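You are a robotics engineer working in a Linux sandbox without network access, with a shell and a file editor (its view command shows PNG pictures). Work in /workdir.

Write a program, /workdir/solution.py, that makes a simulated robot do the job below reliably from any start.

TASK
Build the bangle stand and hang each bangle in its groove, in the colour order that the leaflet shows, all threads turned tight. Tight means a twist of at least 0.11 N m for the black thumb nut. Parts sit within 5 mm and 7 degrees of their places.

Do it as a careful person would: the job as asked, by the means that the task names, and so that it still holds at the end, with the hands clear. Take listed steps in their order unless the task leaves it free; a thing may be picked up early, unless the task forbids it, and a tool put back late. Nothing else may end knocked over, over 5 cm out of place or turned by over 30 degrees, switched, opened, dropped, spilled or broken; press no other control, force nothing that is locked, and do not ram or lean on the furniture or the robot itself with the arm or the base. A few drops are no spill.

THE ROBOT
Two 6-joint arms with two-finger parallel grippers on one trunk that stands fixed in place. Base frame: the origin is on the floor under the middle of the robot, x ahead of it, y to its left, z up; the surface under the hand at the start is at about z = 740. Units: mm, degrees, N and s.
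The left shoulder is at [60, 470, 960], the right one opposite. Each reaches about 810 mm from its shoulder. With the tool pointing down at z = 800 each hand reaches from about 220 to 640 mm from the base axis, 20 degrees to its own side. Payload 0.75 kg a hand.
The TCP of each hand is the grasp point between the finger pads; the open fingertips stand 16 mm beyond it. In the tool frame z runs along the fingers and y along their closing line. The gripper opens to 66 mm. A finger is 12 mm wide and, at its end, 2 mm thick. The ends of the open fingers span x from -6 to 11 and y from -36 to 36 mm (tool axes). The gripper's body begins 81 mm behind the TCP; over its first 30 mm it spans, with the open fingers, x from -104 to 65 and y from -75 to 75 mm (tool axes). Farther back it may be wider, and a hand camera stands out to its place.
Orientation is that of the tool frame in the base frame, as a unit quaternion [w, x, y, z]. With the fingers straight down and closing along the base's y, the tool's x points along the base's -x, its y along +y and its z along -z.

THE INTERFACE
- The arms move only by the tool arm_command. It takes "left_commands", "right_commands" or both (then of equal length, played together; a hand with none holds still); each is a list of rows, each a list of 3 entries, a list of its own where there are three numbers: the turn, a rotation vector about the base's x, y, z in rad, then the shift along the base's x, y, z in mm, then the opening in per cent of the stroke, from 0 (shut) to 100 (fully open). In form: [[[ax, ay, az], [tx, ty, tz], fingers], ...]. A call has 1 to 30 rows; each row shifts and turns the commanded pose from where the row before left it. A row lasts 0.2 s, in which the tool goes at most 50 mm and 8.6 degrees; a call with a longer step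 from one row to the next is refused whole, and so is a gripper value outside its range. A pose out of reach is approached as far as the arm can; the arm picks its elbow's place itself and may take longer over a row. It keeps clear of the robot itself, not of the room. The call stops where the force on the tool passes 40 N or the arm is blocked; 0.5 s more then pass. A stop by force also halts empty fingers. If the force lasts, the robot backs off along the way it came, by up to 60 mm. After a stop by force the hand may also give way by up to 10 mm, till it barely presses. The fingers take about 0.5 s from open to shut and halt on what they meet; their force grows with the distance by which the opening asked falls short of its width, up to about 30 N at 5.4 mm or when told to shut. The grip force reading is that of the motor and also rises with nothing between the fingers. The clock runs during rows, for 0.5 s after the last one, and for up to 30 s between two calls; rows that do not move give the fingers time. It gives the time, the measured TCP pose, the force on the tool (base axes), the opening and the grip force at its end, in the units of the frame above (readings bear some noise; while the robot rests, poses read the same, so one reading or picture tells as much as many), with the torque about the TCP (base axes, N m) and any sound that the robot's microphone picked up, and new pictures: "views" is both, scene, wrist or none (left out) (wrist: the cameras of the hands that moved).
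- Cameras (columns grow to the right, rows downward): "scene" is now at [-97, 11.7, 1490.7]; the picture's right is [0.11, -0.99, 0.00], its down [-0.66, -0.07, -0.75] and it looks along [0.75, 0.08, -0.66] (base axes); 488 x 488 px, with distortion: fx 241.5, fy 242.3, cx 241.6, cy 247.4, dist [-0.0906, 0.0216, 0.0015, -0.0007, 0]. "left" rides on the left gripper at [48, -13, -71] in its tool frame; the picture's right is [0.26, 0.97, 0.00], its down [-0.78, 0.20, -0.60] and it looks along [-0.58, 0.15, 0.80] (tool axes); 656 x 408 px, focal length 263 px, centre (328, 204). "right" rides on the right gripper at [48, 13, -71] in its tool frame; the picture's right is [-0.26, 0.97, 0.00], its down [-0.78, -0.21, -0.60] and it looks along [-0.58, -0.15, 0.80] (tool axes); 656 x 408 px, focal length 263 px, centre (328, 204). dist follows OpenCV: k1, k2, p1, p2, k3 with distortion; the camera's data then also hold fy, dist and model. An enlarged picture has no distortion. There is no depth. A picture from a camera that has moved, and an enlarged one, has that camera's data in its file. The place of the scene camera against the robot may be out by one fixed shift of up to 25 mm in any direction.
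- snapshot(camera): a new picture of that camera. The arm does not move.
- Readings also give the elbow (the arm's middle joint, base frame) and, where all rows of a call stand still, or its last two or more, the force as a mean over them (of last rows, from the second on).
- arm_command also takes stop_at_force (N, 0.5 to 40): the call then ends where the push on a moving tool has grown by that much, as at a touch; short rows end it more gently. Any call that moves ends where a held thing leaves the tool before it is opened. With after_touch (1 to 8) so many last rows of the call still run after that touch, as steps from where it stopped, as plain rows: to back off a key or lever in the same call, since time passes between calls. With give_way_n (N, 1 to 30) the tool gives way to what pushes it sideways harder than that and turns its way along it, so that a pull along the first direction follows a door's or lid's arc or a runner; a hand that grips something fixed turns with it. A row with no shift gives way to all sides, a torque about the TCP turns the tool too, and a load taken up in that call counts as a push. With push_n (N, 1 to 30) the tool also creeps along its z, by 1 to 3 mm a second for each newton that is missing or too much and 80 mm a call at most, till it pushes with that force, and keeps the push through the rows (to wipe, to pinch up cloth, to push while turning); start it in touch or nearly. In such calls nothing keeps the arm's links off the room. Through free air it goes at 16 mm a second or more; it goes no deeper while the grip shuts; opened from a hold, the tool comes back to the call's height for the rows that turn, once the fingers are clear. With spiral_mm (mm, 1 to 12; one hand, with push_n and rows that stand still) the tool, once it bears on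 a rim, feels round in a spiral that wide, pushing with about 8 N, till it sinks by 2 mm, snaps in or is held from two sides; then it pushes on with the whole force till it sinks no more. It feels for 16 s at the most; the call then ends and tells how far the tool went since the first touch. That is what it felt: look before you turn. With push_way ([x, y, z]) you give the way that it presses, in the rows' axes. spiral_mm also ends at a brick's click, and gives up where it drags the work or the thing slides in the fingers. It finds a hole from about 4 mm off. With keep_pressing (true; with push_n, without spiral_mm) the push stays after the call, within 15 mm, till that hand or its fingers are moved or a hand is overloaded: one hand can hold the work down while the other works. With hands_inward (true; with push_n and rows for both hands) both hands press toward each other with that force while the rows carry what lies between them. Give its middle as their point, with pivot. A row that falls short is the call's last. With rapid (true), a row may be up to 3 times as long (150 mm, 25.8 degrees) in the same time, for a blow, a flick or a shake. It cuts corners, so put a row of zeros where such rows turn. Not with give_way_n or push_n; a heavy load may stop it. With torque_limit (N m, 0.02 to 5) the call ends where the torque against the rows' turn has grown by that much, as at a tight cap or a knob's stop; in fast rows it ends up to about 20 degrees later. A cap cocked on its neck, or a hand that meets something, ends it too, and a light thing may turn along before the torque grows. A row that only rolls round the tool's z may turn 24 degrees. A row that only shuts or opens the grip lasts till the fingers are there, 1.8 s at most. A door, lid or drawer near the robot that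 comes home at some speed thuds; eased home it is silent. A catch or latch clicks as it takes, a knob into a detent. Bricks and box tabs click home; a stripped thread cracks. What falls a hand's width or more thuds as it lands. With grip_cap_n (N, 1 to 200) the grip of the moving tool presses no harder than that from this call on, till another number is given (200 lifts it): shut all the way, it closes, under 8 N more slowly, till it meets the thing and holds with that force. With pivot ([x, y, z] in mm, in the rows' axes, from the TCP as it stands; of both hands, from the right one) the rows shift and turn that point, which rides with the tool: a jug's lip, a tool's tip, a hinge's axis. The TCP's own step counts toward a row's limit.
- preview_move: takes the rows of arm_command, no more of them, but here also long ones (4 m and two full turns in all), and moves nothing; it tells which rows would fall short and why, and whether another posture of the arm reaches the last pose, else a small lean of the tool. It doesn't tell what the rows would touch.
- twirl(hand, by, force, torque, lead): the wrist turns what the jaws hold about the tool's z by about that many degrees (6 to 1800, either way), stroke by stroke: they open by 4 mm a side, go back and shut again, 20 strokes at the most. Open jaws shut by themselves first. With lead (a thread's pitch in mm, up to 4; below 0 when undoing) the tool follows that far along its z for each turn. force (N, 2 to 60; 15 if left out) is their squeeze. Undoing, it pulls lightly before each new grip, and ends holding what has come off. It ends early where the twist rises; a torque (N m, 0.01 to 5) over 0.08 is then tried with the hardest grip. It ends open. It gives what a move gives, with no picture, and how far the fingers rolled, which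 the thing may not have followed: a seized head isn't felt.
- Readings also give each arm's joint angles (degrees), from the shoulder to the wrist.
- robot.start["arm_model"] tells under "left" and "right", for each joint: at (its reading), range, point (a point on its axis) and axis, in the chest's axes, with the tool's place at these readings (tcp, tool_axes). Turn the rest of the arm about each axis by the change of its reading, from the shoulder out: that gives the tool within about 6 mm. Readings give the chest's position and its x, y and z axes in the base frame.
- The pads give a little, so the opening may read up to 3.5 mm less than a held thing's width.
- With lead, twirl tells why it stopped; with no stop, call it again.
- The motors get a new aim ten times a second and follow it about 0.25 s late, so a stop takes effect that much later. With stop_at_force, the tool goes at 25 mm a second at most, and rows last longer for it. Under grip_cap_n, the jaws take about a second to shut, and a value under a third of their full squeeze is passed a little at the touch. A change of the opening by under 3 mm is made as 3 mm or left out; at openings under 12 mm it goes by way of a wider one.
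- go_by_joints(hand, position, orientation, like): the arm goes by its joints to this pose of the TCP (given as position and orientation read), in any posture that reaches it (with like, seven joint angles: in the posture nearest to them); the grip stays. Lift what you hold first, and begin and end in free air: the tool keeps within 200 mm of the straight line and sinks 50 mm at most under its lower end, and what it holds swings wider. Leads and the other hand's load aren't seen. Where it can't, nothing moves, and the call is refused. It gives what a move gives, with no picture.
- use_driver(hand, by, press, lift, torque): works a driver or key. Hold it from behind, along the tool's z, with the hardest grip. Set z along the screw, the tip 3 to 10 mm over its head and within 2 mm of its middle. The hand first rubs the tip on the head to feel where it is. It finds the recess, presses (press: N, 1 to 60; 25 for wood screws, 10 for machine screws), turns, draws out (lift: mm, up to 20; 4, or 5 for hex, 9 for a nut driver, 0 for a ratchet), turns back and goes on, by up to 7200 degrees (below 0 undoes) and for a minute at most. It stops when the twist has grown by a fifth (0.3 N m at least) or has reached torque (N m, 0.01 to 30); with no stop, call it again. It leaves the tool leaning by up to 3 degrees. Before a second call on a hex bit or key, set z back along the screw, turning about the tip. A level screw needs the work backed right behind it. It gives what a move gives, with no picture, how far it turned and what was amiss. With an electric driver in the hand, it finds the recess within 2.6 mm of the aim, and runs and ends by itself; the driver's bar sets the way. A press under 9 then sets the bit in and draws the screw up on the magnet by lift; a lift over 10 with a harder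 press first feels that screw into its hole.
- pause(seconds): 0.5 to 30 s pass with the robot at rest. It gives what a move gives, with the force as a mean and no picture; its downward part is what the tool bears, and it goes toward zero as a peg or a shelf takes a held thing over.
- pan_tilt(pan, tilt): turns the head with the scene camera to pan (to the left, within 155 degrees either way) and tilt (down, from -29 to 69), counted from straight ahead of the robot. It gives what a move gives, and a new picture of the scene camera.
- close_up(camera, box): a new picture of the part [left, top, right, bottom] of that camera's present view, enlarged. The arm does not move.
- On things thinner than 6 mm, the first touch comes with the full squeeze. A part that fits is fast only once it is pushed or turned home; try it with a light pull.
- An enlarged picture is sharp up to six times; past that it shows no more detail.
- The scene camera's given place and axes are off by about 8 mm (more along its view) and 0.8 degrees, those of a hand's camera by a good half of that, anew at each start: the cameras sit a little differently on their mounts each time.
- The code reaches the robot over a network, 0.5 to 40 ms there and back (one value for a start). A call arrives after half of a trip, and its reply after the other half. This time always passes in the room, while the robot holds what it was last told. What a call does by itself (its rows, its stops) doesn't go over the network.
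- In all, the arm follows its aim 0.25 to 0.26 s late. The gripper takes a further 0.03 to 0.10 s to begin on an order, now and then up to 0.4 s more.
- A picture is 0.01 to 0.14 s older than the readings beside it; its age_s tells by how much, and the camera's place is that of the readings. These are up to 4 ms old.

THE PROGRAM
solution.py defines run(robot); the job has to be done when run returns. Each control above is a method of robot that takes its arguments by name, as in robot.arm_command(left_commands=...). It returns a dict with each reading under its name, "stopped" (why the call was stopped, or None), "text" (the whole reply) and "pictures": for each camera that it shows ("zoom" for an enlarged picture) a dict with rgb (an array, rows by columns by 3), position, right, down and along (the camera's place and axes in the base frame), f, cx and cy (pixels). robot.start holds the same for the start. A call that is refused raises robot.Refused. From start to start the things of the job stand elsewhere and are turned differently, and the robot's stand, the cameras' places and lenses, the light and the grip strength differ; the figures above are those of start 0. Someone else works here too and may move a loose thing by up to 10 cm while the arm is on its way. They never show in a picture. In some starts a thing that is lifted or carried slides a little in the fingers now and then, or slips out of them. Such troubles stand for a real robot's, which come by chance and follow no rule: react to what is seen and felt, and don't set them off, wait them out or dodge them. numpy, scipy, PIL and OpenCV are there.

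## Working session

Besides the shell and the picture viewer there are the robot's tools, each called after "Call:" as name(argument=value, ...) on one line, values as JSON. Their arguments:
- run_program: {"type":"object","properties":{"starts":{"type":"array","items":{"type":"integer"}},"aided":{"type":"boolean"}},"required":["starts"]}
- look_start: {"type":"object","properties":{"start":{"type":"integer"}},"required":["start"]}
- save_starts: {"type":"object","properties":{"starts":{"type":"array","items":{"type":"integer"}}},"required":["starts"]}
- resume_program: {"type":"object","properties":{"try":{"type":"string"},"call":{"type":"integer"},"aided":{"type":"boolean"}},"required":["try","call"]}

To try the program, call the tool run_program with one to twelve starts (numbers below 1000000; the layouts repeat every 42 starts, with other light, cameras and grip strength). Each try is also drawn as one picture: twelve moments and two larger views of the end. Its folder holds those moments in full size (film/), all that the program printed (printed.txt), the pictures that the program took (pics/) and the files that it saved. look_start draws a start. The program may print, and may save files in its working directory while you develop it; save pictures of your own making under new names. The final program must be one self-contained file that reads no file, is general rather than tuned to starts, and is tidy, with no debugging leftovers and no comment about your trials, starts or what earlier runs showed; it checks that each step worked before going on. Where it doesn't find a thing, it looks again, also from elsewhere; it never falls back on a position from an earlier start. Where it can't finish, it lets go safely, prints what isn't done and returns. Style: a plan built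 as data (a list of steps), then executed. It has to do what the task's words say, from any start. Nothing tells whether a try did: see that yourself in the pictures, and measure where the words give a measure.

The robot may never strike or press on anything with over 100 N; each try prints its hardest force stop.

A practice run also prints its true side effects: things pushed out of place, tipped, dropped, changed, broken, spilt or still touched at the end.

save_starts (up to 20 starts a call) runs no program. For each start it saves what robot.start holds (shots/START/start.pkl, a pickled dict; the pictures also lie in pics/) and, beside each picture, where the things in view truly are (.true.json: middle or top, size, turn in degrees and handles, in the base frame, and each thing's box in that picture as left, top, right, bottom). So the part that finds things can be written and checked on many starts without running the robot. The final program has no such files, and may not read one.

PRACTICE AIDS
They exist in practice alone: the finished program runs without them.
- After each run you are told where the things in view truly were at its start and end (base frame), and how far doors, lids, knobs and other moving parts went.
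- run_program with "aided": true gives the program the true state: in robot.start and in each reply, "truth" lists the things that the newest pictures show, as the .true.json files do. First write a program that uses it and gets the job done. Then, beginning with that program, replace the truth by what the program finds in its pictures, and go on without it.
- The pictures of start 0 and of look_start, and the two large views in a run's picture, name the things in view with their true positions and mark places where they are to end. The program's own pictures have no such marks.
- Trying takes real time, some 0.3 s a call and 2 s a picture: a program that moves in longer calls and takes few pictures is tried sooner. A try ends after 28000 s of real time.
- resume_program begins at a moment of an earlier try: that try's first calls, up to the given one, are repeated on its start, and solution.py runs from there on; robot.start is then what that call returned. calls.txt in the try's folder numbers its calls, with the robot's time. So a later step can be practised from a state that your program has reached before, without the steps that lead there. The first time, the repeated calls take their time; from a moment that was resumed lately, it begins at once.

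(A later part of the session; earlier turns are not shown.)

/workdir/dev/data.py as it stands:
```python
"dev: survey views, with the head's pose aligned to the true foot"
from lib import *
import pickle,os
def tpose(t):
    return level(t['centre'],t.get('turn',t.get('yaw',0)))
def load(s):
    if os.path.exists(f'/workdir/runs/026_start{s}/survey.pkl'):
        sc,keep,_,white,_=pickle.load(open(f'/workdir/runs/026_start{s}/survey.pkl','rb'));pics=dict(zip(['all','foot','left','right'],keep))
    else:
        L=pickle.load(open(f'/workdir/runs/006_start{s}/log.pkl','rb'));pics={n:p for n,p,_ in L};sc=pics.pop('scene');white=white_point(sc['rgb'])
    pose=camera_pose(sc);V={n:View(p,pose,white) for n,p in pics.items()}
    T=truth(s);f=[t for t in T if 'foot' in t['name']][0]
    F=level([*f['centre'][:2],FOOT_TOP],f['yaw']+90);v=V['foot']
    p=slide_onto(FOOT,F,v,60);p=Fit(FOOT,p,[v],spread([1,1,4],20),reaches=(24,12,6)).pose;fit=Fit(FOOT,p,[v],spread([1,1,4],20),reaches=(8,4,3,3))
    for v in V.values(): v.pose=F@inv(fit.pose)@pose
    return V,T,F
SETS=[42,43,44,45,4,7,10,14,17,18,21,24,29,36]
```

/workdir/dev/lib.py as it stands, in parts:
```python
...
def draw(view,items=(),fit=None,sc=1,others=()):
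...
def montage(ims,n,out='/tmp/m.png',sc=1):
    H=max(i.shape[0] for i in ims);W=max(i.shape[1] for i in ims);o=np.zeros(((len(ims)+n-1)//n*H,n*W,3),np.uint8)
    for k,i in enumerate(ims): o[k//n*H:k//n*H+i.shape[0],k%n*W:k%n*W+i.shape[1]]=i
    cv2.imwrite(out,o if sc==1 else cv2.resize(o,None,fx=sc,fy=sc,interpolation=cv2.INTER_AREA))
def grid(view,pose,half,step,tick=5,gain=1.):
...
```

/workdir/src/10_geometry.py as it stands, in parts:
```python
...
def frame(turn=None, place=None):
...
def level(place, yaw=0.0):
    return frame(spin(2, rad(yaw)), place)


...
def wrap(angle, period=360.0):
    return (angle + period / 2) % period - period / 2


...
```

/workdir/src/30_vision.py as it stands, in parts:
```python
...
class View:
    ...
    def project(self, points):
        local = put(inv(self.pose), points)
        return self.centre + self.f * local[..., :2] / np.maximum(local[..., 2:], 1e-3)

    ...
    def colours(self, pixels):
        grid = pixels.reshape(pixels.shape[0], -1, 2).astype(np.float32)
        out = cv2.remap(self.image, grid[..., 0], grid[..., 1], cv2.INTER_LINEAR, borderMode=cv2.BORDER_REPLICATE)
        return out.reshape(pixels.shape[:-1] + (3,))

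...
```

Call:
run_program(starts=[0])

```text
start 0: the program ran to its end; ended at 10 s after 7 calls; force stops 0; side effects: none; picture: runs/027_start0/film.png
truly, at the start (base frame, mm): bangle stand foot middle [459.0, 92.0, 752.0], turned -87.0 degrees; price sign middle [526.0, -270.0, 772.0], turned -80.0 degrees; short post middle [528.0, 290.0, 801.0], turned -102.0 degrees; long velvet roll middle [320.0, 355.0, 764.0], turned 91.0 degrees; red bangle middle [426.0, -224.0, 777.0], turned -80.0 degrees; orange bangle middle [321.0, -156.0, 777.0], turned -80.0 degrees; yellow bangle middle [349.0, -322.0, 777.0], turned -80.0 degrees; green bangle middle [433.0, -265.0, 777.0], turned -80.0 degrees; middling post middle [557.0, 423.0, 826.0], turned -102.0 degrees; long velvet roll middle [410.0, 384.0, 764.0], turned -102.0 degrees; teal bangle middle [335.0, -239.0, 777.0], turned -80.0 degrees; blue bangle middle [412.0, -141.0, 777.0], turned -80.0 degrees; purple bangle middle [440.0, -307.0, 777.0], turned -80.0 degrees; pink bangle middle [328.0, -198.0, 777.0], turned -80.0 degrees; tall post middle [543.0, 356.0, 851.0], turned -102.0 degrees; short velvet roll middle [482.0, 319.0, 764.0], turned -108.0 degrees
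truly, at the end (base frame, mm): bangle stand foot middle [459.0, 92.0, 752.0], turned -87.0 degrees; price sign middle [526.0, -270.0, 772.0], turned -80.0 degrees; short post middle [528.0, 290.0, 801.0], turned -102.0 degrees; long velvet roll middle [320.0, 355.0, 764.0], turned 91.0 degrees; red bangle middle [426.0, -224.0, 777.0], turned -80.0 degrees; orange bangle middle [321.0, -156.0, 777.0], turned -80.0 degrees; yellow bangle middle [349.0, -322.0, 777.0], turned -80.0 degrees; green bangle middle [433.0, -265.0, 777.0], turned -80.0 degrees; middling post middle [557.0, 423.0, 826.0], turned -102.0 degrees; long velvet roll middle [410.0, 384.0, 764.0], turned -102.0 degrees; teal bangle middle [335.0, -239.0, 777.0], turned -80.0 degrees; blue bangle middle [412.0, -141.0, 777.0], turned -80.0 degrees; purple bangle middle [440.0, -307.0, 777.0], turned -80.0 degrees; pink bangle middle [328.0, -198.0, 777.0], turned -80.0 degrees; tall post middle [543.0, 356.0, 851.0], turned -102.0 degrees; short velvet roll middle [482.0, 319.0, 764.0], turned -108.0 degrees
```

```bash
cd /workdir; cat > /tmp/a.py <<'E'
import sys; sys.path.insert(0,'/workdir/dev')
from data import *
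ims=[]
for n,v,T in pickle.load(open(sorted(glob.glob('/workdir/runs/*/hand.pkl'))[-1],'rb')):
    M=np.c_[EZ,EX,EY] if 'y' in n else np.c_[EZ,EY,-EX]
    v.image=255*(v.image/255)**.5
    ims.append(grid(v,T@frame(M,[0,0,-100]),(160,140),.6,20))
montage(ims,3)
E
python /tmp/a.py
```

```text
(no output)
```

View /tmp/m.png

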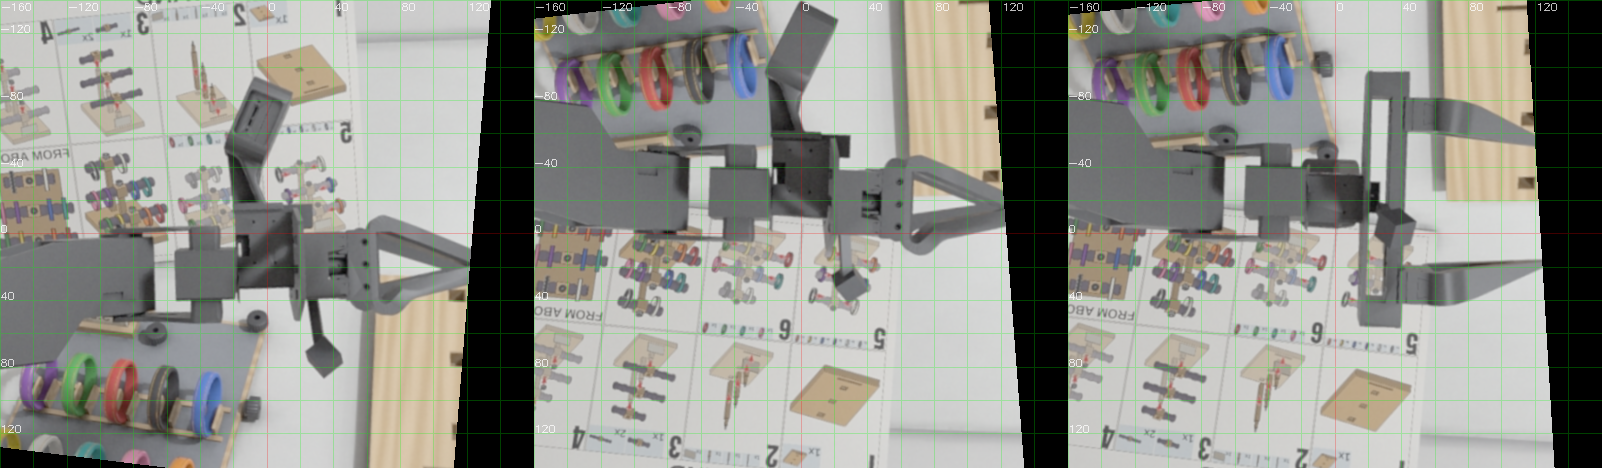

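```bash
cd /workdir; cat > /tmp/a.py <<'E'
import sys; sys.path.insert(0,'/workdir/dev')
from data import *
import collections
S=collections.defaultdict(list);ims=[]
order=dict(blue=(0,84),black=(0,42),red=(0,0),green=(0,-42),purple=(0,-84),orange=(-92,84),pink=(-92,42),teal=(-92,0),white=(-92,-42),yellow=(-92,-84))
for s in SETS:
    V,T,F=load(s);D={t['name']:t for t in T};r=D['red bangle'];R=level([*r['centre'][:2],0],r['yaw']+90);v=V['right']
    def hsv(v,P):
        c=v.colours(v.project(P));h=cv2.cvtColor(c[None].astype(np.float32),cv2.COLOR_RGB2HSV)[0];return h
    a=rad(np.arange(-80,30,6))
    for n,(x,y) in order.items(): S[n].append(hsv(v,put(R,np.c_[x+29.7*np.sin(a),y+0*a,777+29.7*np.cos(a)])))
    S['tray'].append(hsv(v,put(R,[[x,y,748] for x in(-132,-128) for y in range(-90,90,20)])))
    S['sign'].append(hsv(v,put(R,[[89,-62+y,z] for y in(-29,-27,27,29) for z in range(765,775,3)])))
    S['table'].append(hsv(v,put(R,[[x,y,740] for x in(-170,-160) for y in range(-90,90,20)])))
    S['foot'].append(hsv(V['foot'],put(F,[[x,y,0] for x in range(-90,90,20) for y in(-50,40)])))
    t=D['short velvet roll'] if 'short velvet roll' in D else None
    if t: S['velvet'].append(hsv(V['left'],put(level(t['centre'],t['yaw']),[[x*k,0,12] for x in range(25,60,4) for k in(1,-1)])))
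    if len(ims)<10:
        u=v.project(put(R,[91,-62,772])).astype(int);ims.append(cv2.resize(draw(v)[u[1]-36:u[1]+36,u[0]-50:u[0]+50],None,fx=3,fy=3,interpolation=cv2.INTER_CUBIC))
for n,l in S.items():
    h=np.vstack(l);m=np.median(h[:,0]);h[:,0]=m+wrap(h[:,0]-m)
    print(n.ljust(7),*[np.percentile(h[:,i],[3,20,50,80,97]) for i in range(3)])
montage(ims,5)
E
python /tmp/a.py; python - <<'E'
import pickle
L=pickle.load(open('/workdir/runs/023_start0/log.pkl','rb'))
print([r['stopped'] for n,k,r in L if r.get('stopped')])
E
```

```text
blue    [223.51 223.96 224.62 225.79 227.06] [0.66 0.7  0.73 0.75 0.77] [101.25 135.99 162.09 179.93 199.2 ]
black   [220.32 265.55 347.65 382.86 392.39] [0.01 0.04 0.07 0.15 0.25] [20.96 30.07 38.52 46.55 55.93]
red     [0.55 1.25 2.05 3.61 5.01] [0.7  0.74 0.75 0.77 0.8 ] [ 85.19 118.77 151.59 171.05 190.63]
green   [106.15 111.71 115.15 119.01 121.12] [0.54 0.57 0.59 0.6  0.62] [ 72.59  97.36 120.96 134.1  149.58]
purple  [270.82 272.02 273.84 275.55 279.88] [0.46 0.54 0.58 0.62 0.63] [ 84.64 112.62 132.08 144.73 163.2 ]
orange  [23.01 23.93 24.58 25.14 26.27] [0.77 0.82 0.84 0.85 0.88] [ 95.26 137.73 181.48 209.51 227.6 ]
pink    [332.16 333.07 335.47 337.6  340.29] [0.47 0.49 0.5  0.53 0.54] [ 99.47 138.03 170.83 207.62 225.74]
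teal    [174.98 177.57 179.11 180.51 181.28] [0.5  0.61 0.71 0.75 0.78] [ 57.93  84.5  115.86 136.89 150.23]
white   [ 28.86  39.23  49.18  67.06 107.2 ] [0.01 0.01 0.03 0.04 0.07] [102.42 142.96 178.44 205.92 228.78]
yellow  [48.03 48.93 49.6  50.03 50.51] [0.75 0.82 0.84 0.86 0.89] [121.72 148.29 178.24 203.32 224.39]
tray    [211.86 216.69 222.01 232.32 381.79] [0.03 0.06 0.08 0.1  0.13] [ 42.6   55.97  89.74 103.54 111.66]
sign    [35.61 38.27 40.41 42.43 46.1 ] [0.12 0.13 0.15 0.16 0.19] [ 93.04 106.56 114.87 126.54 145.97]
table   [ 28.02  41.44 114.5  160.26 205.14] [0.   0.01 0.01 0.04 0.07] [100.09 114.35 168.44 188.86 198.8 ]
foot    [32.36 33.4  33.84 34.4  35.03] [0.35 0.37 0.39 0.42 0.44] [154.49 173.04 188.13 204.21 221.68]
velvet  [252.07 255.36 258.49 261.51 267.24] [0.11 0.15 0.16 0.17 0.19] [ 80.61  92.36 101.18 110.77 124.48]
['stopped in row 27 (right hand): the held thing left the tool; the commanded pose is now the measured one']
```

View /tmp/m.png

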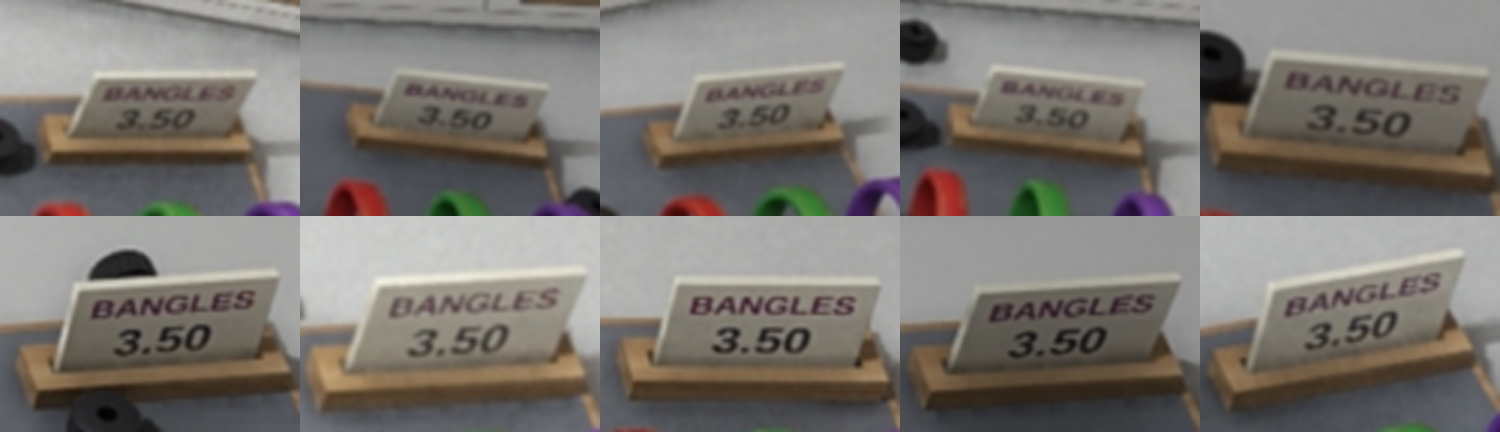

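```bash
cd /workdir; ls; wc -l src/* dev/*.py; cat src/10_geometry.py src/20_kinematics.py
```

```text
dev
pics
runs
shots
solution.py
src
start0
  103 src/10_geometry.py
   68 src/20_kinematics.py
  330 src/30_vision.py
   48 src/40_parts.py
  261 src/50_robot.py
   89 src/60_bench.py
   17 dev/data.py
   27 dev/exp.py
   18 dev/io_.py
   38 dev/kin.py
   38 dev/lib.py
   37 dev/rec.py
  110 dev/vis.py
 1184 total
from itertools import combinations

import cv2
import numpy as np
from scipy.spatial.transform import Rotation

# ---------------------------------------------------------------- geometry

EX, EY, EZ = np.eye(3)
rad, deg, norm = np.radians, np.degrees, np.linalg.norm


def rot(vector):
    return Rotation.from_rotvec(vector).as_matrix()


def rotvec(matrix):
    return Rotation.from_matrix(matrix[:3, :3]).as_rotvec()


def frame(turn=None, place=None):
    out = np.eye(4)
    if turn is not None:
        out[:3, :3] = turn
    if place is not None:
        out[:3, 3] = place
    return out


def spin(axis, angle):
    """The matrix that turns about a coordinate axis (0, 1 or 2)."""
    out, i, j = np.eye(3), (axis + 1) % 3, (axis + 2) % 3
    out[i, i] = out[j, j] = np.cos(angle)
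    out[j, i] = np.sin(angle)
    out[i, j] = -out[j, i]
    return out


def shift(x=0.0, y=0.0, z=0.0):
    return frame(None, [x, y, z])


def level(place, yaw=0.0):
    return frame(spin(2, rad(yaw)), place)


def tool_pose(place, yaw=0.0, tilt=0.0):
    """Fingers down, camera facing yaw, the fingers then swung that way by tilt."""
    return frame(spin(2, rad(yaw)) @ spin(1, np.pi - rad(tilt)), place)


def inv(pose):
    return frame(pose[:3, :3].T, -pose[:3, :3].T @ pose[:3, 3])


def put(pose, points):
    return np.asarray(points, float) @ pose[:3, :3].T + pose[:3, 3]


def unit(vectors):
    vectors = np.asarray(vectors, float)
    return vectors / np.maximum(norm(vectors, axis=-1, keepdims=True), 1e-12)


def yaw_of(vector):
    return deg(np.arctan2(vector[1], vector[0]))


def heading(yaw):
    return np.array([np.cos(rad(yaw)), np.sin(rad(yaw)), 0.0])


def wrap(angle, period=360.0):
    return (angle + period / 2) % period - period / 2


def angle_between(a, b):
    return deg(np.arccos(np.clip(unit(a) @ unit(b), -1, 1)))


def turn_about(point, vector):
    turn = rot(vector)
    return frame(turn, point - turn @ point)


def twist(motion, point):
    """A rigid motion as its rotation vector and the shift of one point."""
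    return np.r_[rotvec(motion), put(motion, point) - point]


def blend(a, b, share):
    return frame(rot(share * rotvec(b @ inv(a))) @ a[:3, :3], a[:3, 3] + share * (b[:3, 3] - a[:3, 3]))


def spread(turn, move):
    """The covariance of a twist, from deviations in degrees and mm."""
    return np.diag(np.r_[rad(np.broadcast_to(turn, 3)), np.broadcast_to(move, 3)] ** 2)


class Trouble(Exception):
    """A step did not work out."""


# -------------------------------------------------------------- kinematics

SIDE = {"left": -1.0, "right": 1.0}
SHOULDER = {"left": np.array([60.0, 470.0, 960.0]), "right": np.array([60.0, -470.0, 960.0])}
ELBOW, FOREARM, HAND = np.array([59.6, 0.0, 300.0]), 300.0, 199.7
JOINT_RANGE = rad([[-170, 170], [-100, 67], [24, 165], [-170, 170], [8, 120], [-170, 170]])
LINK_MASSES = [(1, 0.8, [20, 0, 210]), (2, 0.32, [0, 0, 105]), (3, 0.41, [0, 0, 50]),
               (4, 0.12, [0, 0, 45]), (5, 0.75, [-8, 0, 0])]

# Errors of an arm: joint zeros, base shift, base tilt, link lengths, sag per N m, camera mount.
ERROR_SD = np.r_[rad([1.5, 1.5, 2, 3, 2, 3]), [15, 15, 8], rad([0.8, 0.8]), [4, 4, 2],
                 rad([0.05, 0.15, 0.3, 0.4, 0.2]), rad([0.4, 0.4, 0.4]), [3, 3, 3]]
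NO_ERROR = np.zeros(len(ERROR_SD))


def links(hand, q, error=NO_ERROR):
    """The frames of the six joints and of the tool."""
    side = SIDE[hand]
    steps = [(2, side, [0, 0, 0]), (1, 1, [0, 0, 0]), (1, 1, ELBOW + error[11] * EZ),
             (2, side, [0, 0, 200 + error[12]]), (1, 1, [0, 0, 100]), (2, side, [0, 0, 104.7 + error[13]])]
    pose = frame(spin(0, error[9]) @ spin(1, error[10]), SHOULDER[hand] + error[6:9])
    out = []
    for angle, (axis, sign, offset) in zip(q, steps):
        pose = pose @ frame(spin(axis, sign * angle), offset)
        out.append(pose)
    return out + [pose @ shift(z=95)]


def joint_axes(hand, frames):
    side = SIDE[hand]
    axes = [f[:3, i] * s for f, i, s in zip(frames, [2, 1, 1, 2, 1, 2], [side, 1, 1, side, 1, side])]
    return np.array(axes), np.array([f[:3, 3] for f in frames[:6]])


def gravity_torque(hand, q):
    frames = links(hand, q)
    axes, points = joint_axes(hand, frames)
    torque = np.zeros(6)
    for link, mass, centre in LINK_MASSES:
        arms = put(frames[link], centre) - points[:link + 1]
        torque[:link + 1] += (axes[:link + 1] * np.cross(arms, -9.81e-3 * mass * EZ)).sum(1)
    return torque


def true_links(hand, q, error):
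    return links(hand, q + error[:6] + np.r_[0, error[14:19]] * gravity_torque(hand, q), error)


def within_range(q):
    return q is not None and (q > JOINT_RANGE[:, 0]).all() and (q < JOINT_RANGE[:, 1]).all()


def solve_joints(hand, pose):
    """Joint angles, elbow up, for a tool pose as the motors read it; None if it is too far."""
    side, upper = SIDE[hand], norm(ELBOW)
    wrist = pose[:3, 3] - HAND * pose[:3, 2] - SHOULDER[hand]
    cosine = (wrist @ wrist - upper ** 2 - FOREARM ** 2) / (2 * upper * FOREARM)
    if abs(cosine) >= 1:
        return None
    bend, kink = np.arccos(cosine), np.arctan2(ELBOW[0], ELBOW[2])
    waist = np.arctan2(wrist[1], wrist[0])
    shoulder = (np.arctan2(norm(wrist[:2]), wrist[2]) - kink
                - np.arctan2(FOREARM * np.sin(bend), upper + FOREARM * cosine))
    rest = (spin(2, waist) @ spin(1, shoulder + bend + kink)).T @ pose[:3, :3]
    return np.array([side * waist, shoulder, bend + kink, side * np.arctan2(rest[1, 2], rest[0, 2]),
                     np.arccos(np.clip(rest[2, 2], -1, 1)), side * np.arctan2(rest[2, 1], -rest[2, 0])])
```

```bash
cd /workdir; cat src/30_vision.py src/40_parts.py
```

```text
# ------------------------------------------------------------------ vision

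def camera_pose(picture):
    u, _, vt = np.linalg.svd(np.array([picture["right"], picture["down"], picture["along"]]).T)
    return frame(u @ vt, picture["position"])


def white_point(rgb):
    pixels = rgb[::4, ::4].reshape(-1, 3).astype(float)
    light = pixels.mean(1)
    plain = (light > 90) & (pixels.max(1) < 250) & (np.ptp(pixels, axis=1) < 0.25 * light)
    return np.median(pixels[plain] / light[plain, None], axis=0) if plain.sum() > 100 else np.ones(3)


class View:
    """A picture without distortion, white balanced, with the place of its camera."""

    def __init__(self, picture, pose, white):
        self.pose, self.f = pose, picture["f"]
        self.centre = np.array([picture["cx"], picture["cy"]]) - 0.5
        self.image = cv2.GaussianBlur((picture["rgb"] / white).astype(np.float32), (0, 0), 0.7)
        self.size = np.array(self.image.shape[1::-1])
        self.blind = np.zeros(self.image.shape[:2], np.uint8)

    @property
    def eye(self):
        return self.pose[:3, 3]

    def depth(self, points):
        return (np.asarray(points) - self.eye) @ self.pose[:3, 2]

    def project(self, points):
        local = put(inv(self.pose), points)
        return self.centre + self.f * local[..., :2] / np.maximum(local[..., 2:], 1e-3)

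    def rays(self, pixels):
        flat = (np.asarray(pixels, float) - self.centre) / self.f
        return np.concatenate([flat, np.ones(flat.shape[:-1] + (1,))], -1) @ self.pose[:3, :3].T

    def at_height(self, pixels, height):
        rays = self.rays(pixels)
        return self.eye + rays * (height - self.eye[2]) / rays[..., 2:]

    def colours(self, pixels):
        grid = pixels.reshape(pixels.shape[0], -1, 2).astype(np.float32)
        out = cv2.remap(self.image, grid[..., 0], grid[..., 1], cv2.INTER_LINEAR, borderMode=cv2.BORDER_REPLICATE)
        return out.reshape(pixels.shape[:-1] + (3,))

    def shows(self, pixels, margin=3):
        inside = ((pixels >= margin) & (pixels <= self.size - 1 - margin)).all(-1)
        index = np.clip(np.round(pixels), 0, self.size - 1).astype(int)
        return inside & (self.blind[index[..., 1], index[..., 0]] == 0)

    def cover(self, shape, pose, grow):
        """Mark as blind what a shape hides."""
        columns, rows = np.meshgrid(np.arange(1.5, self.size[0], 4), np.arange(1.5, self.size[1], 4))
        ends = put(inv(pose), self.eye + 3000 * self.rays(np.stack([columns, rows], -1)))
        hidden = shape.hides(ends, put(inv(pose), self.eye), grow).astype(np.uint8)
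        self.blind |= cv2.resize(hidden, tuple(self.size), interpolation=cv2.INTER_NEAREST)

    def plan(self, pose, half, step):
        """The picture as it falls on the x-y plane of a frame (rows along y), and where it is valid."""
        x, y = np.meshgrid(np.arange(-half[0], half[0] + step / 2, step), np.arange(-half[1], half[1] + step / 2, step))
        points = put(pose, np.stack([x, y, 0 * x], -1))
        pixels = self.project(points)
        return self.colours(pixels), self.shows(pixels) & (self.depth(points) > 1)


def is_wood(colour):
    red, green, blue = np.moveaxis(colour, -1, 0)
    share = (green - blue) / np.maximum(red - blue, 1)
    return (red - blue > 0.2 * (colour.mean(-1) + 15)) & (share > 0.25) & (share < 0.8)


# How an edge looks: the outline of a material, a crease in it, or the lip of a dark hole.
OUTLINE, CREASE, LIP = range(3)


def edge_rows(points, along, outward, kind):
    count = len(points)
    return np.c_[points, np.broadcast_to(along, (count, 3)), np.broadcast_to(outward, (count, 3)),
                 np.broadcast_to(kind, count)]


def stations(start, end, step):
    count = max(2, int(norm(np.subtract(end, start)) / step))
    return start + np.subtract(end, start) * ((np.arange(count) + 0.5) / count)[:, None]


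def facing_edges(rows, eye):
    """Of rows [point, along, normal, normal], the edges that can be seen, as outlines or creases."""
    sight = unit(eye - rows[:, :3])
    one, two = (sight * rows[:, 6:9]).sum(1), (sight * rows[:, 9:12]).sum(1)
    low, high = np.minimum(one, two), np.maximum(one, two)
    keep = (high > 0.04) & ((low < 0) | (low > 0.12))
    return edge_rows(rows[:, :3], rows[:, 3:6], rows[:, 6:9] + rows[:, 9:12], np.where(low > 0, CREASE, OUTLINE))[keep]


def slab(start, way, limit):
    """The stretch of lines start + t * way for which all their components stay under the limit."""
    way = np.where(np.abs(way) < 1e-9, 1e-9, way)
    t = (limit - start) / way
    return np.where(way < 0, t, 0).max(-1).clip(0), np.where(way > 0, t, 1).min(-1).clip(None, 1)


class Block:
    """A solid between two level rectangles, each given as (x from, x to, y from, y to, z)."""

    def __init__(self, bottom, top, step=3.0, open_ends=()):
        self.corners = np.array([[r[i], r[j], r[4]] for r in (bottom, top)
                                 for i, j in ((0, 2), (1, 2), (1, 3), (0, 3))], float)
        faces = [(0, 1, 2, 3), (4, 5, 6, 7)] + [(i, (i + 1) % 4, (i + 1) % 4 + 4, i + 4) for i in range(4)]
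        quads = self.corners[np.array(faces)]
        normals = unit(np.cross(quads[:, 2] - quads[:, 0], quads[:, 3] - quads[:, 1]))
        self.normals = normals * np.sign(((quads.mean(1) - self.corners.mean(0)) * normals).sum(1))[:, None]
        self.limits = (self.normals * quads[:, 0]).sum(1)
        rows = []
        for a, b in combinations(range(6), 2):
            ends = self.corners[sorted(set(faces[a]) & set(faces[b]))]
            if len(ends) and a not in open_ends:
                points = stations(*ends, step)
                rows.append(np.c_[points, np.tile(np.r_[unit(ends[1] - ends[0]), self.normals[a], self.normals[b]],
                                                  (len(points), 1))])
        self.rows = np.vstack(rows)

    def edges(self, eye):
        return facing_edges(self.rows, eye)

    def hides(self, points, ends, grow=-0.15):
        enter, leave = slab(points @ self.normals.T, (ends - points) @ self.normals.T, self.limits + grow)
        return leave > enter

    def gap(self, points):
        return (points @ self.normals.T - self.limits).max(-1)


def box(length, width, low, high, step=3.0, open_ends=(), x=0.0, y=0.0):
    sides = (x - length / 2, x + length / 2, y - width / 2, y + width / 2)
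    return Block(sides + (low,), sides + (high,), step, open_ends)


class Tube:
    """A cylinder along one coordinate axis, with or without a bore."""

    def __init__(self, radius, low, high, bore=0.0, axis=2, step=3.0, rims=True):
        self.radius, self.low, self.high, self.bore, self.step, self.rims = radius, low, high, bore, step, rims
        self.axis = np.eye(3)[axis]
        angles = np.linspace(0, 2 * np.pi, max(12, int(2 * np.pi * radius / step)), endpoint=False)
        out = np.roll(np.c_[0 * angles, np.cos(angles), np.sin(angles)], axis, 1)
        self.rows = np.vstack([np.c_[r * out + z * self.axis, np.cross(self.axis, out), sign * out,
                                     np.tile(end * self.axis, (len(out), 1))]
                               for r, sign in ((radius, 1), (bore, -1)) if r for z, end in ((low, -1), (high, 1))])
        self.corners = self.rows[:2 * len(out), :3]

    def flat(self, vectors):
        return vectors - (vectors @ self.axis)[..., None] * self.axis

    def edges(self, eye):
        rows, toward = [facing_edges(self.rows, eye)[:None if self.rims else 0]], self.flat(eye)
        if norm(toward) > 1.05 * self.radius:
            for side in (-1, 1):
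                out = rot(side * np.arccos(self.radius / norm(toward)) * self.axis) @ unit(toward)
                line = stations(self.low * self.axis, self.high * self.axis, self.step)
                rows.append(edge_rows(line + self.radius * out, self.axis, out, OUTLINE))
        rows = np.vstack(rows)
        return rows[~self.hides(rows[:, :3], eye)] if self.bore else rows

    def hides(self, points, ends, grow=-0.15):
        both, way = np.array([self.axis, -self.axis]).T, ends - points
        enter, leave = slab(points @ both, way @ both, np.array([self.high, -self.low]) + grow)
        start, way = self.flat(points), self.flat(way)
        square = np.maximum((way ** 2).sum(-1), 1e-9)
        middle = -(start * way).sum(-1) / square
        nearest = norm(start + middle[..., None] * way, axis=-1)
        outer, inner = (np.sqrt(np.maximum(r ** 2 - nearest ** 2, 0) / square)
                        for r in (self.radius + grow, max(self.bore - grow, 0) * (self.bore > 0)))
        enter, leave = np.maximum(enter, middle - outer), np.minimum(leave, middle + outer)
        return (leave > enter) & ((enter < middle - inner) | (leave > middle + inner))

    def gap(self, points):
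        along, out = points @ self.axis, norm(self.flat(points), axis=-1)
        return np.max([along - self.high, self.low - along, out - self.radius,
                       self.bore - out if self.bore else out - self.radius], axis=0)


def hole_lips(centre, length, width, step=3.0):
    rows = []
    for along, across, long, wide in ((EX, EY, length, width), (EY, EX, width, length)):
        for side in (-1, 1):
            middle = np.array(centre) + side * across * wide / 2
            rows.append(edge_rows(stations(middle - 0.4 * long * along, middle + 0.4 * long * along, step),
                                  along, -side * across, LIP))
    return np.vstack(rows)


class Shape:
    """Solids of one material. hue is the colour direction in which it stands out, if it has one."""

    def __init__(self, solids, material, hue=None, marks=None, covers=()):
        self.solids, self.material, self.hue, self.marks = solids, material, hue, marks
        self.all_solids = list(solids) + list(covers)
        self.corners = np.vstack([solid.corners for solid in self.all_solids])

    def edges(self, eye):
        rows = [solid.edges(eye) for solid in self.solids]
        for i, solid in enumerate(self.solids):
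            for other in self.all_solids:
                if other is not solid:
                    points = rows[i][:, :3]
                    rows[i] = rows[i][~other.hides(points + 0.4 * unit(eye - points), eye)]
        return np.vstack(rows + ([self.marks(eye)] if self.marks else []))

    def hides(self, points, ends, grow=-0.15):
        return np.any([solid.hides(points, ends, grow) for solid in self.all_solids], axis=0)


def edge_peaks(view, shape, points, along, outward, kind, reach):
    """For each model edge point, the picture edge found along its normal within reach pixels."""
    pixel = view.project(points)
    tangent = unit(view.project(points + 0.1 * along) - pixel)
    normal = tangent[:, ::-1] * [-1, 1]
    normal *= np.where(((view.project(points + 0.1 * outward) - pixel) * normal).sum(1) < 0, -1, 1)[:, None]
    step = 0.5 if reach <= 6 else 1.0
    offsets = np.arange(-reach - 4, reach + 4.01, step)
    grid = (pixel[:, None, None] + offsets[None, :, None, None] * normal[:, None, None]
            + np.array([-1.5, 0, 1.5])[None, None, :, None] * tangent[:, None, None])
    colour = view.colours(grid).mean(2)

    def beside(values, pixels):
        return np.roll(values, -int(pixels / step), axis=1)

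    drop = beside(colour, -1) - beside(colour, 1)
    inner, outer = beside(colour, -3), beside(colour, 3)
    own, other = shape.material(inner), shape.material(outer)
    if shape.hue is None:
        outline, apart = 0.5 * norm(drop, axis=-1), ~other
    else:
        outline, apart = drop @ shape.hue, outer @ shape.hue < 0.5 * (inner @ shape.hue)
    kind = kind[:, None]
    strength = np.choose(kind, [outline, 0.5 * np.abs(drop.mean(-1)), 0.5 * drop.mean(-1)])
    fits = own & np.choose(kind, [apart, other, outer.mean(-1) < 0.75 * inner.mean(-1)])
    peak = (strength >= beside(strength, step)) & (strength > beside(strength, -step)) & (strength > 3)
    score = np.where(peak & fits & (np.abs(offsets) <= reach),
                     np.minimum(strength, 25) * np.exp(-0.5 * (offsets / reach) ** 2), 0)
    row, best = np.arange(len(points)), score.argmax(1)
    before, here, after = (strength[row, best + i] for i in (-1, 0, 1))
    fine = np.clip(0.5 * (before - after) / np.minimum(before - 2 * here + after, -1e-6), -1, 1)
    found = pixel + (offsets[best] + step * fine)[:, None] * normal
    return found, normal, (score[row, best] > 0) & view.shows(found)


def visible_edges(shape, pose, view, others, margin):
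    rows = shape.edges(put(inv(pose), view.eye))
    points = put(pose, rows[:, :3])
    keep = (view.depth(points) > 20) & view.shows(view.project(points), -margin)
    beyond = points + 600 * unit(points - view.eye)
    for other, place in others:
        back = inv(place)
        keep &= ~other.hides(put(back, points + 2 * unit(view.eye - points)), put(back, view.eye), 0.7)
        if other.material is shape.material:
            rows[other.hides(put(back, points), put(back, beyond)) & (rows[:, 9] == OUTLINE), 9] = CREASE
    return rows[keep]


class Fit:
    """The pose of a shape that best matches its edges in some views, given a prior.

    The prior is the covariance of the twist about a point. others are (shape, pose) pairs in the way.
    """

    def __init__(self, shape, pose, views, prior, about=None, reaches=(16, 8, 4, 3), others=()):
        about = pose[:3, 3] if about is None else about
        prior, motion = np.linalg.inv(prior), np.eye(4)
        for reach in reaches:
            now, seen = motion @ pose, []
            for view in views:
                rows = visible_edges(shape, now, view, others, reach - 6)
                if len(rows):
                    turn = now[:3, :3].T
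                    found, normal, good = edge_peaks(view, shape, put(now, rows[:, :3]), rows[:, 3:6] @ turn,
                                                     rows[:, 6:9] @ turn, rows[:, 9].astype(int), reach)
                    seen.append((view, rows[good], found[good], normal[good], (rows[:, 9] == OUTLINE).sum()))
            for step in range(6):
                centre, scale = put(motion, about), max(0.5, 0.5 * reach * 0.65 ** step)
                info, push = np.zeros((6, 6)), -prior @ twist(motion, about)
                self.count, hits, wanted = 0, 0, 0
                for view, rows, found, normal, outlines in seen:
                    points = put(motion @ pose, rows[:, :3])
                    local = put(inv(view.pose), points)
                    miss = ((found - view.project(points)) * normal).sum(1)
                    slope = np.c_[normal, -(normal * local[:, :2]).sum(1) / local[:, 2]] * view.f / local[:, 2:]
                    slope = slope @ view.pose[:3, :3].T
                    slope = np.c_[np.cross(points - centre, slope), slope]
                    weight = np.where(rows[:, 9] == LIP, 0.3, 1) / (1 + (miss / scale) ** 2) ** 2 / max(1, scale) ** 2
                    info += slope.T @ (slope * weight[:, None])
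                    push += slope.T @ (weight * miss)
                    close = np.abs(miss) < 1.5
                    self.count += close.sum()
                    hits, wanted = hits + (close & (rows[:, 9] == OUTLINE)).sum(), wanted + outlines
                change = np.linalg.solve(info + prior, push)
                motion = frame(None, change[3:]) @ turn_about(centre, change[:3]) @ motion
        self.pose, self.info, self.seen = motion @ pose, info, seen
        self.share = hits / max(wanted, 1)
        self.cov = np.linalg.inv(info + prior)


def outline_mask(shape, pose, view, shrink=1.0):
    mask = np.zeros((view.size[::-1] / shrink).astype(int), np.uint8)
    for solid in shape.solids:
        pixels = np.clip(view.project(put(pose, solid.corners)) / shrink, -3000, 3000)
        cv2.fillConvexPoly(mask, cv2.convexHull(np.round(pixels * 8).astype(np.int32)), 1, shift=3)
    return mask


def slide_onto(shape, pose, view, reach):
    """The pose swung about the camera so that the shape covers most of its material, within reach pixels."""
    shrink = max(1.0, reach / 20)
    mask = outline_mask(shape, pose, view, shrink)
    size = mask.shape[::-1]
    template = 2.0 * mask - cv2.dilate(mask, np.ones((11, 11), np.uint8))
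    score = np.where(shape.material(view.image), 1.0, np.where(view.image.mean(-1) > 60, -1.0, 0)) * (view.blind == 0)
    pad = int(reach / shrink)
    score = np.pad(cv2.resize(score, size, interpolation=cv2.INTER_AREA), pad)
    match = cv2.matchTemplate(score.astype(np.float32), template.astype(np.float32), cv2.TM_CCORR)
    match *= 1 - 0.03 * (np.mgrid[-1:1:match.shape[0] * 1j, -1:1:match.shape[1] * 1j] ** 2).sum(0)
    moved = (np.array(cv2.minMaxLoc(match)[3]) - pad) * shrink
    middle = np.argwhere(mask).mean(0)[::-1] * shrink if mask.any() else view.centre
    return turn_about(view.eye, np.cross(unit(view.rays(middle)), unit(view.rays(middle + moved)))) @ pose



# ------------------------------------------------------------------- parts

TABLE, TRAY_FLOOR, FOOT_TOP = 740.0, 748.0, 764.0
WOOD_HUE, DARK_HUE = np.array([1.0, 0.0, -1.0]), np.full(3, -0.5)
FINGERTIP = 16.0

# The foot's frame: the middle of its top face, x from the sign's slot toward the tall post's hole.
HOLE_X = {"short": -64.0, "middling": 16.0, "tall": 96.0}
SLOT_X = -105.0
FOOT_LIPS = np.vstack([hole_lips([x, 0, -1.2], 16.4, 16.4) for x in HOLE_X.values()])
FOOT = Shape([box(240, 160, -21, 0, 4.0)], is_wood, WOOD_HUE, lambda eye: FOOT_LIPS)

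# A post's frame: the middle of its lower end. Above its shoulder come the tenon and the stud.
POST_LENGTH = {"short": 102.0, "middling": 152.0, "tall": 202.0}
TENON, STUD = 30.0, 14.0
POSTS = {size: Shape([box(16, 16, 0, length - STUD - TENON),
                      box(10, 10, length - STUD - TENON, length - STUD - 1.2, 2.0)], is_wood, WOOD_HUE,
                     covers=[Tube(3, length - STUD - 1.2, length)]) for size, length in POST_LENGTH.items()}

# A roll's frame: the middle of its hub, y along the roll, z along the hub's hole.
ROLL_HALF = {"long": 105.0, "short": 67.0}
HUB_LIPS = np.vstack([hole_lips([0, 0, side * 14.8], 10.4, 10.4, 2.0) for side in (1, -1)])
ROLLS = {size: Shape([box(32, 32, -16, 16, 2.0)], is_wood, WOOD_HUE,
                     lambda eye: HUB_LIPS[HUB_LIPS[:, 2] * unit(eye)[2] > 6],
                     [Tube(15, 16, half, axis=1), Tube(15, -half, -16, axis=1)]) for size, half in ROLL_HALF.items()}


def is_dark(colour):
    return colour.max(-1) < 75


def finger(side, width, reach):
    """The last stretch of a finger, in the tool's frame."""
    inner = side * width / 2
    return Block((-2.35 - 0.32 * reach, 7.75 + 0.2 * reach, inner + side * 0.083 * reach,
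                  inner + side * (1.6 + 0.435 * reach), FINGERTIP - reach),
                 (-2.35, 7.75, inner, inner + side * 1.6, FINGERTIP), reach / 16, open_ends=[0])


def gripper(width):
    roots = [Block((-24, 28, side * (width / 2 + 4), side * (width / 2 + 28), -81),
                   (-18, 25, side * (width / 2 + 3), side * (width / 2 + 22), -24), 8.0) for side in (-1, 1)]
    return Shape([finger(side, width, 56) for side in (-1, 1)] + roots, is_dark)


# A nut's frame: the middle of its knurled head, z away from its collar.
NUT = Shape([Tube(10.8, -5, 5, step=1.5), Tube(7.5, -9, -5, step=1.5)], is_dark, DARK_HUE)
```

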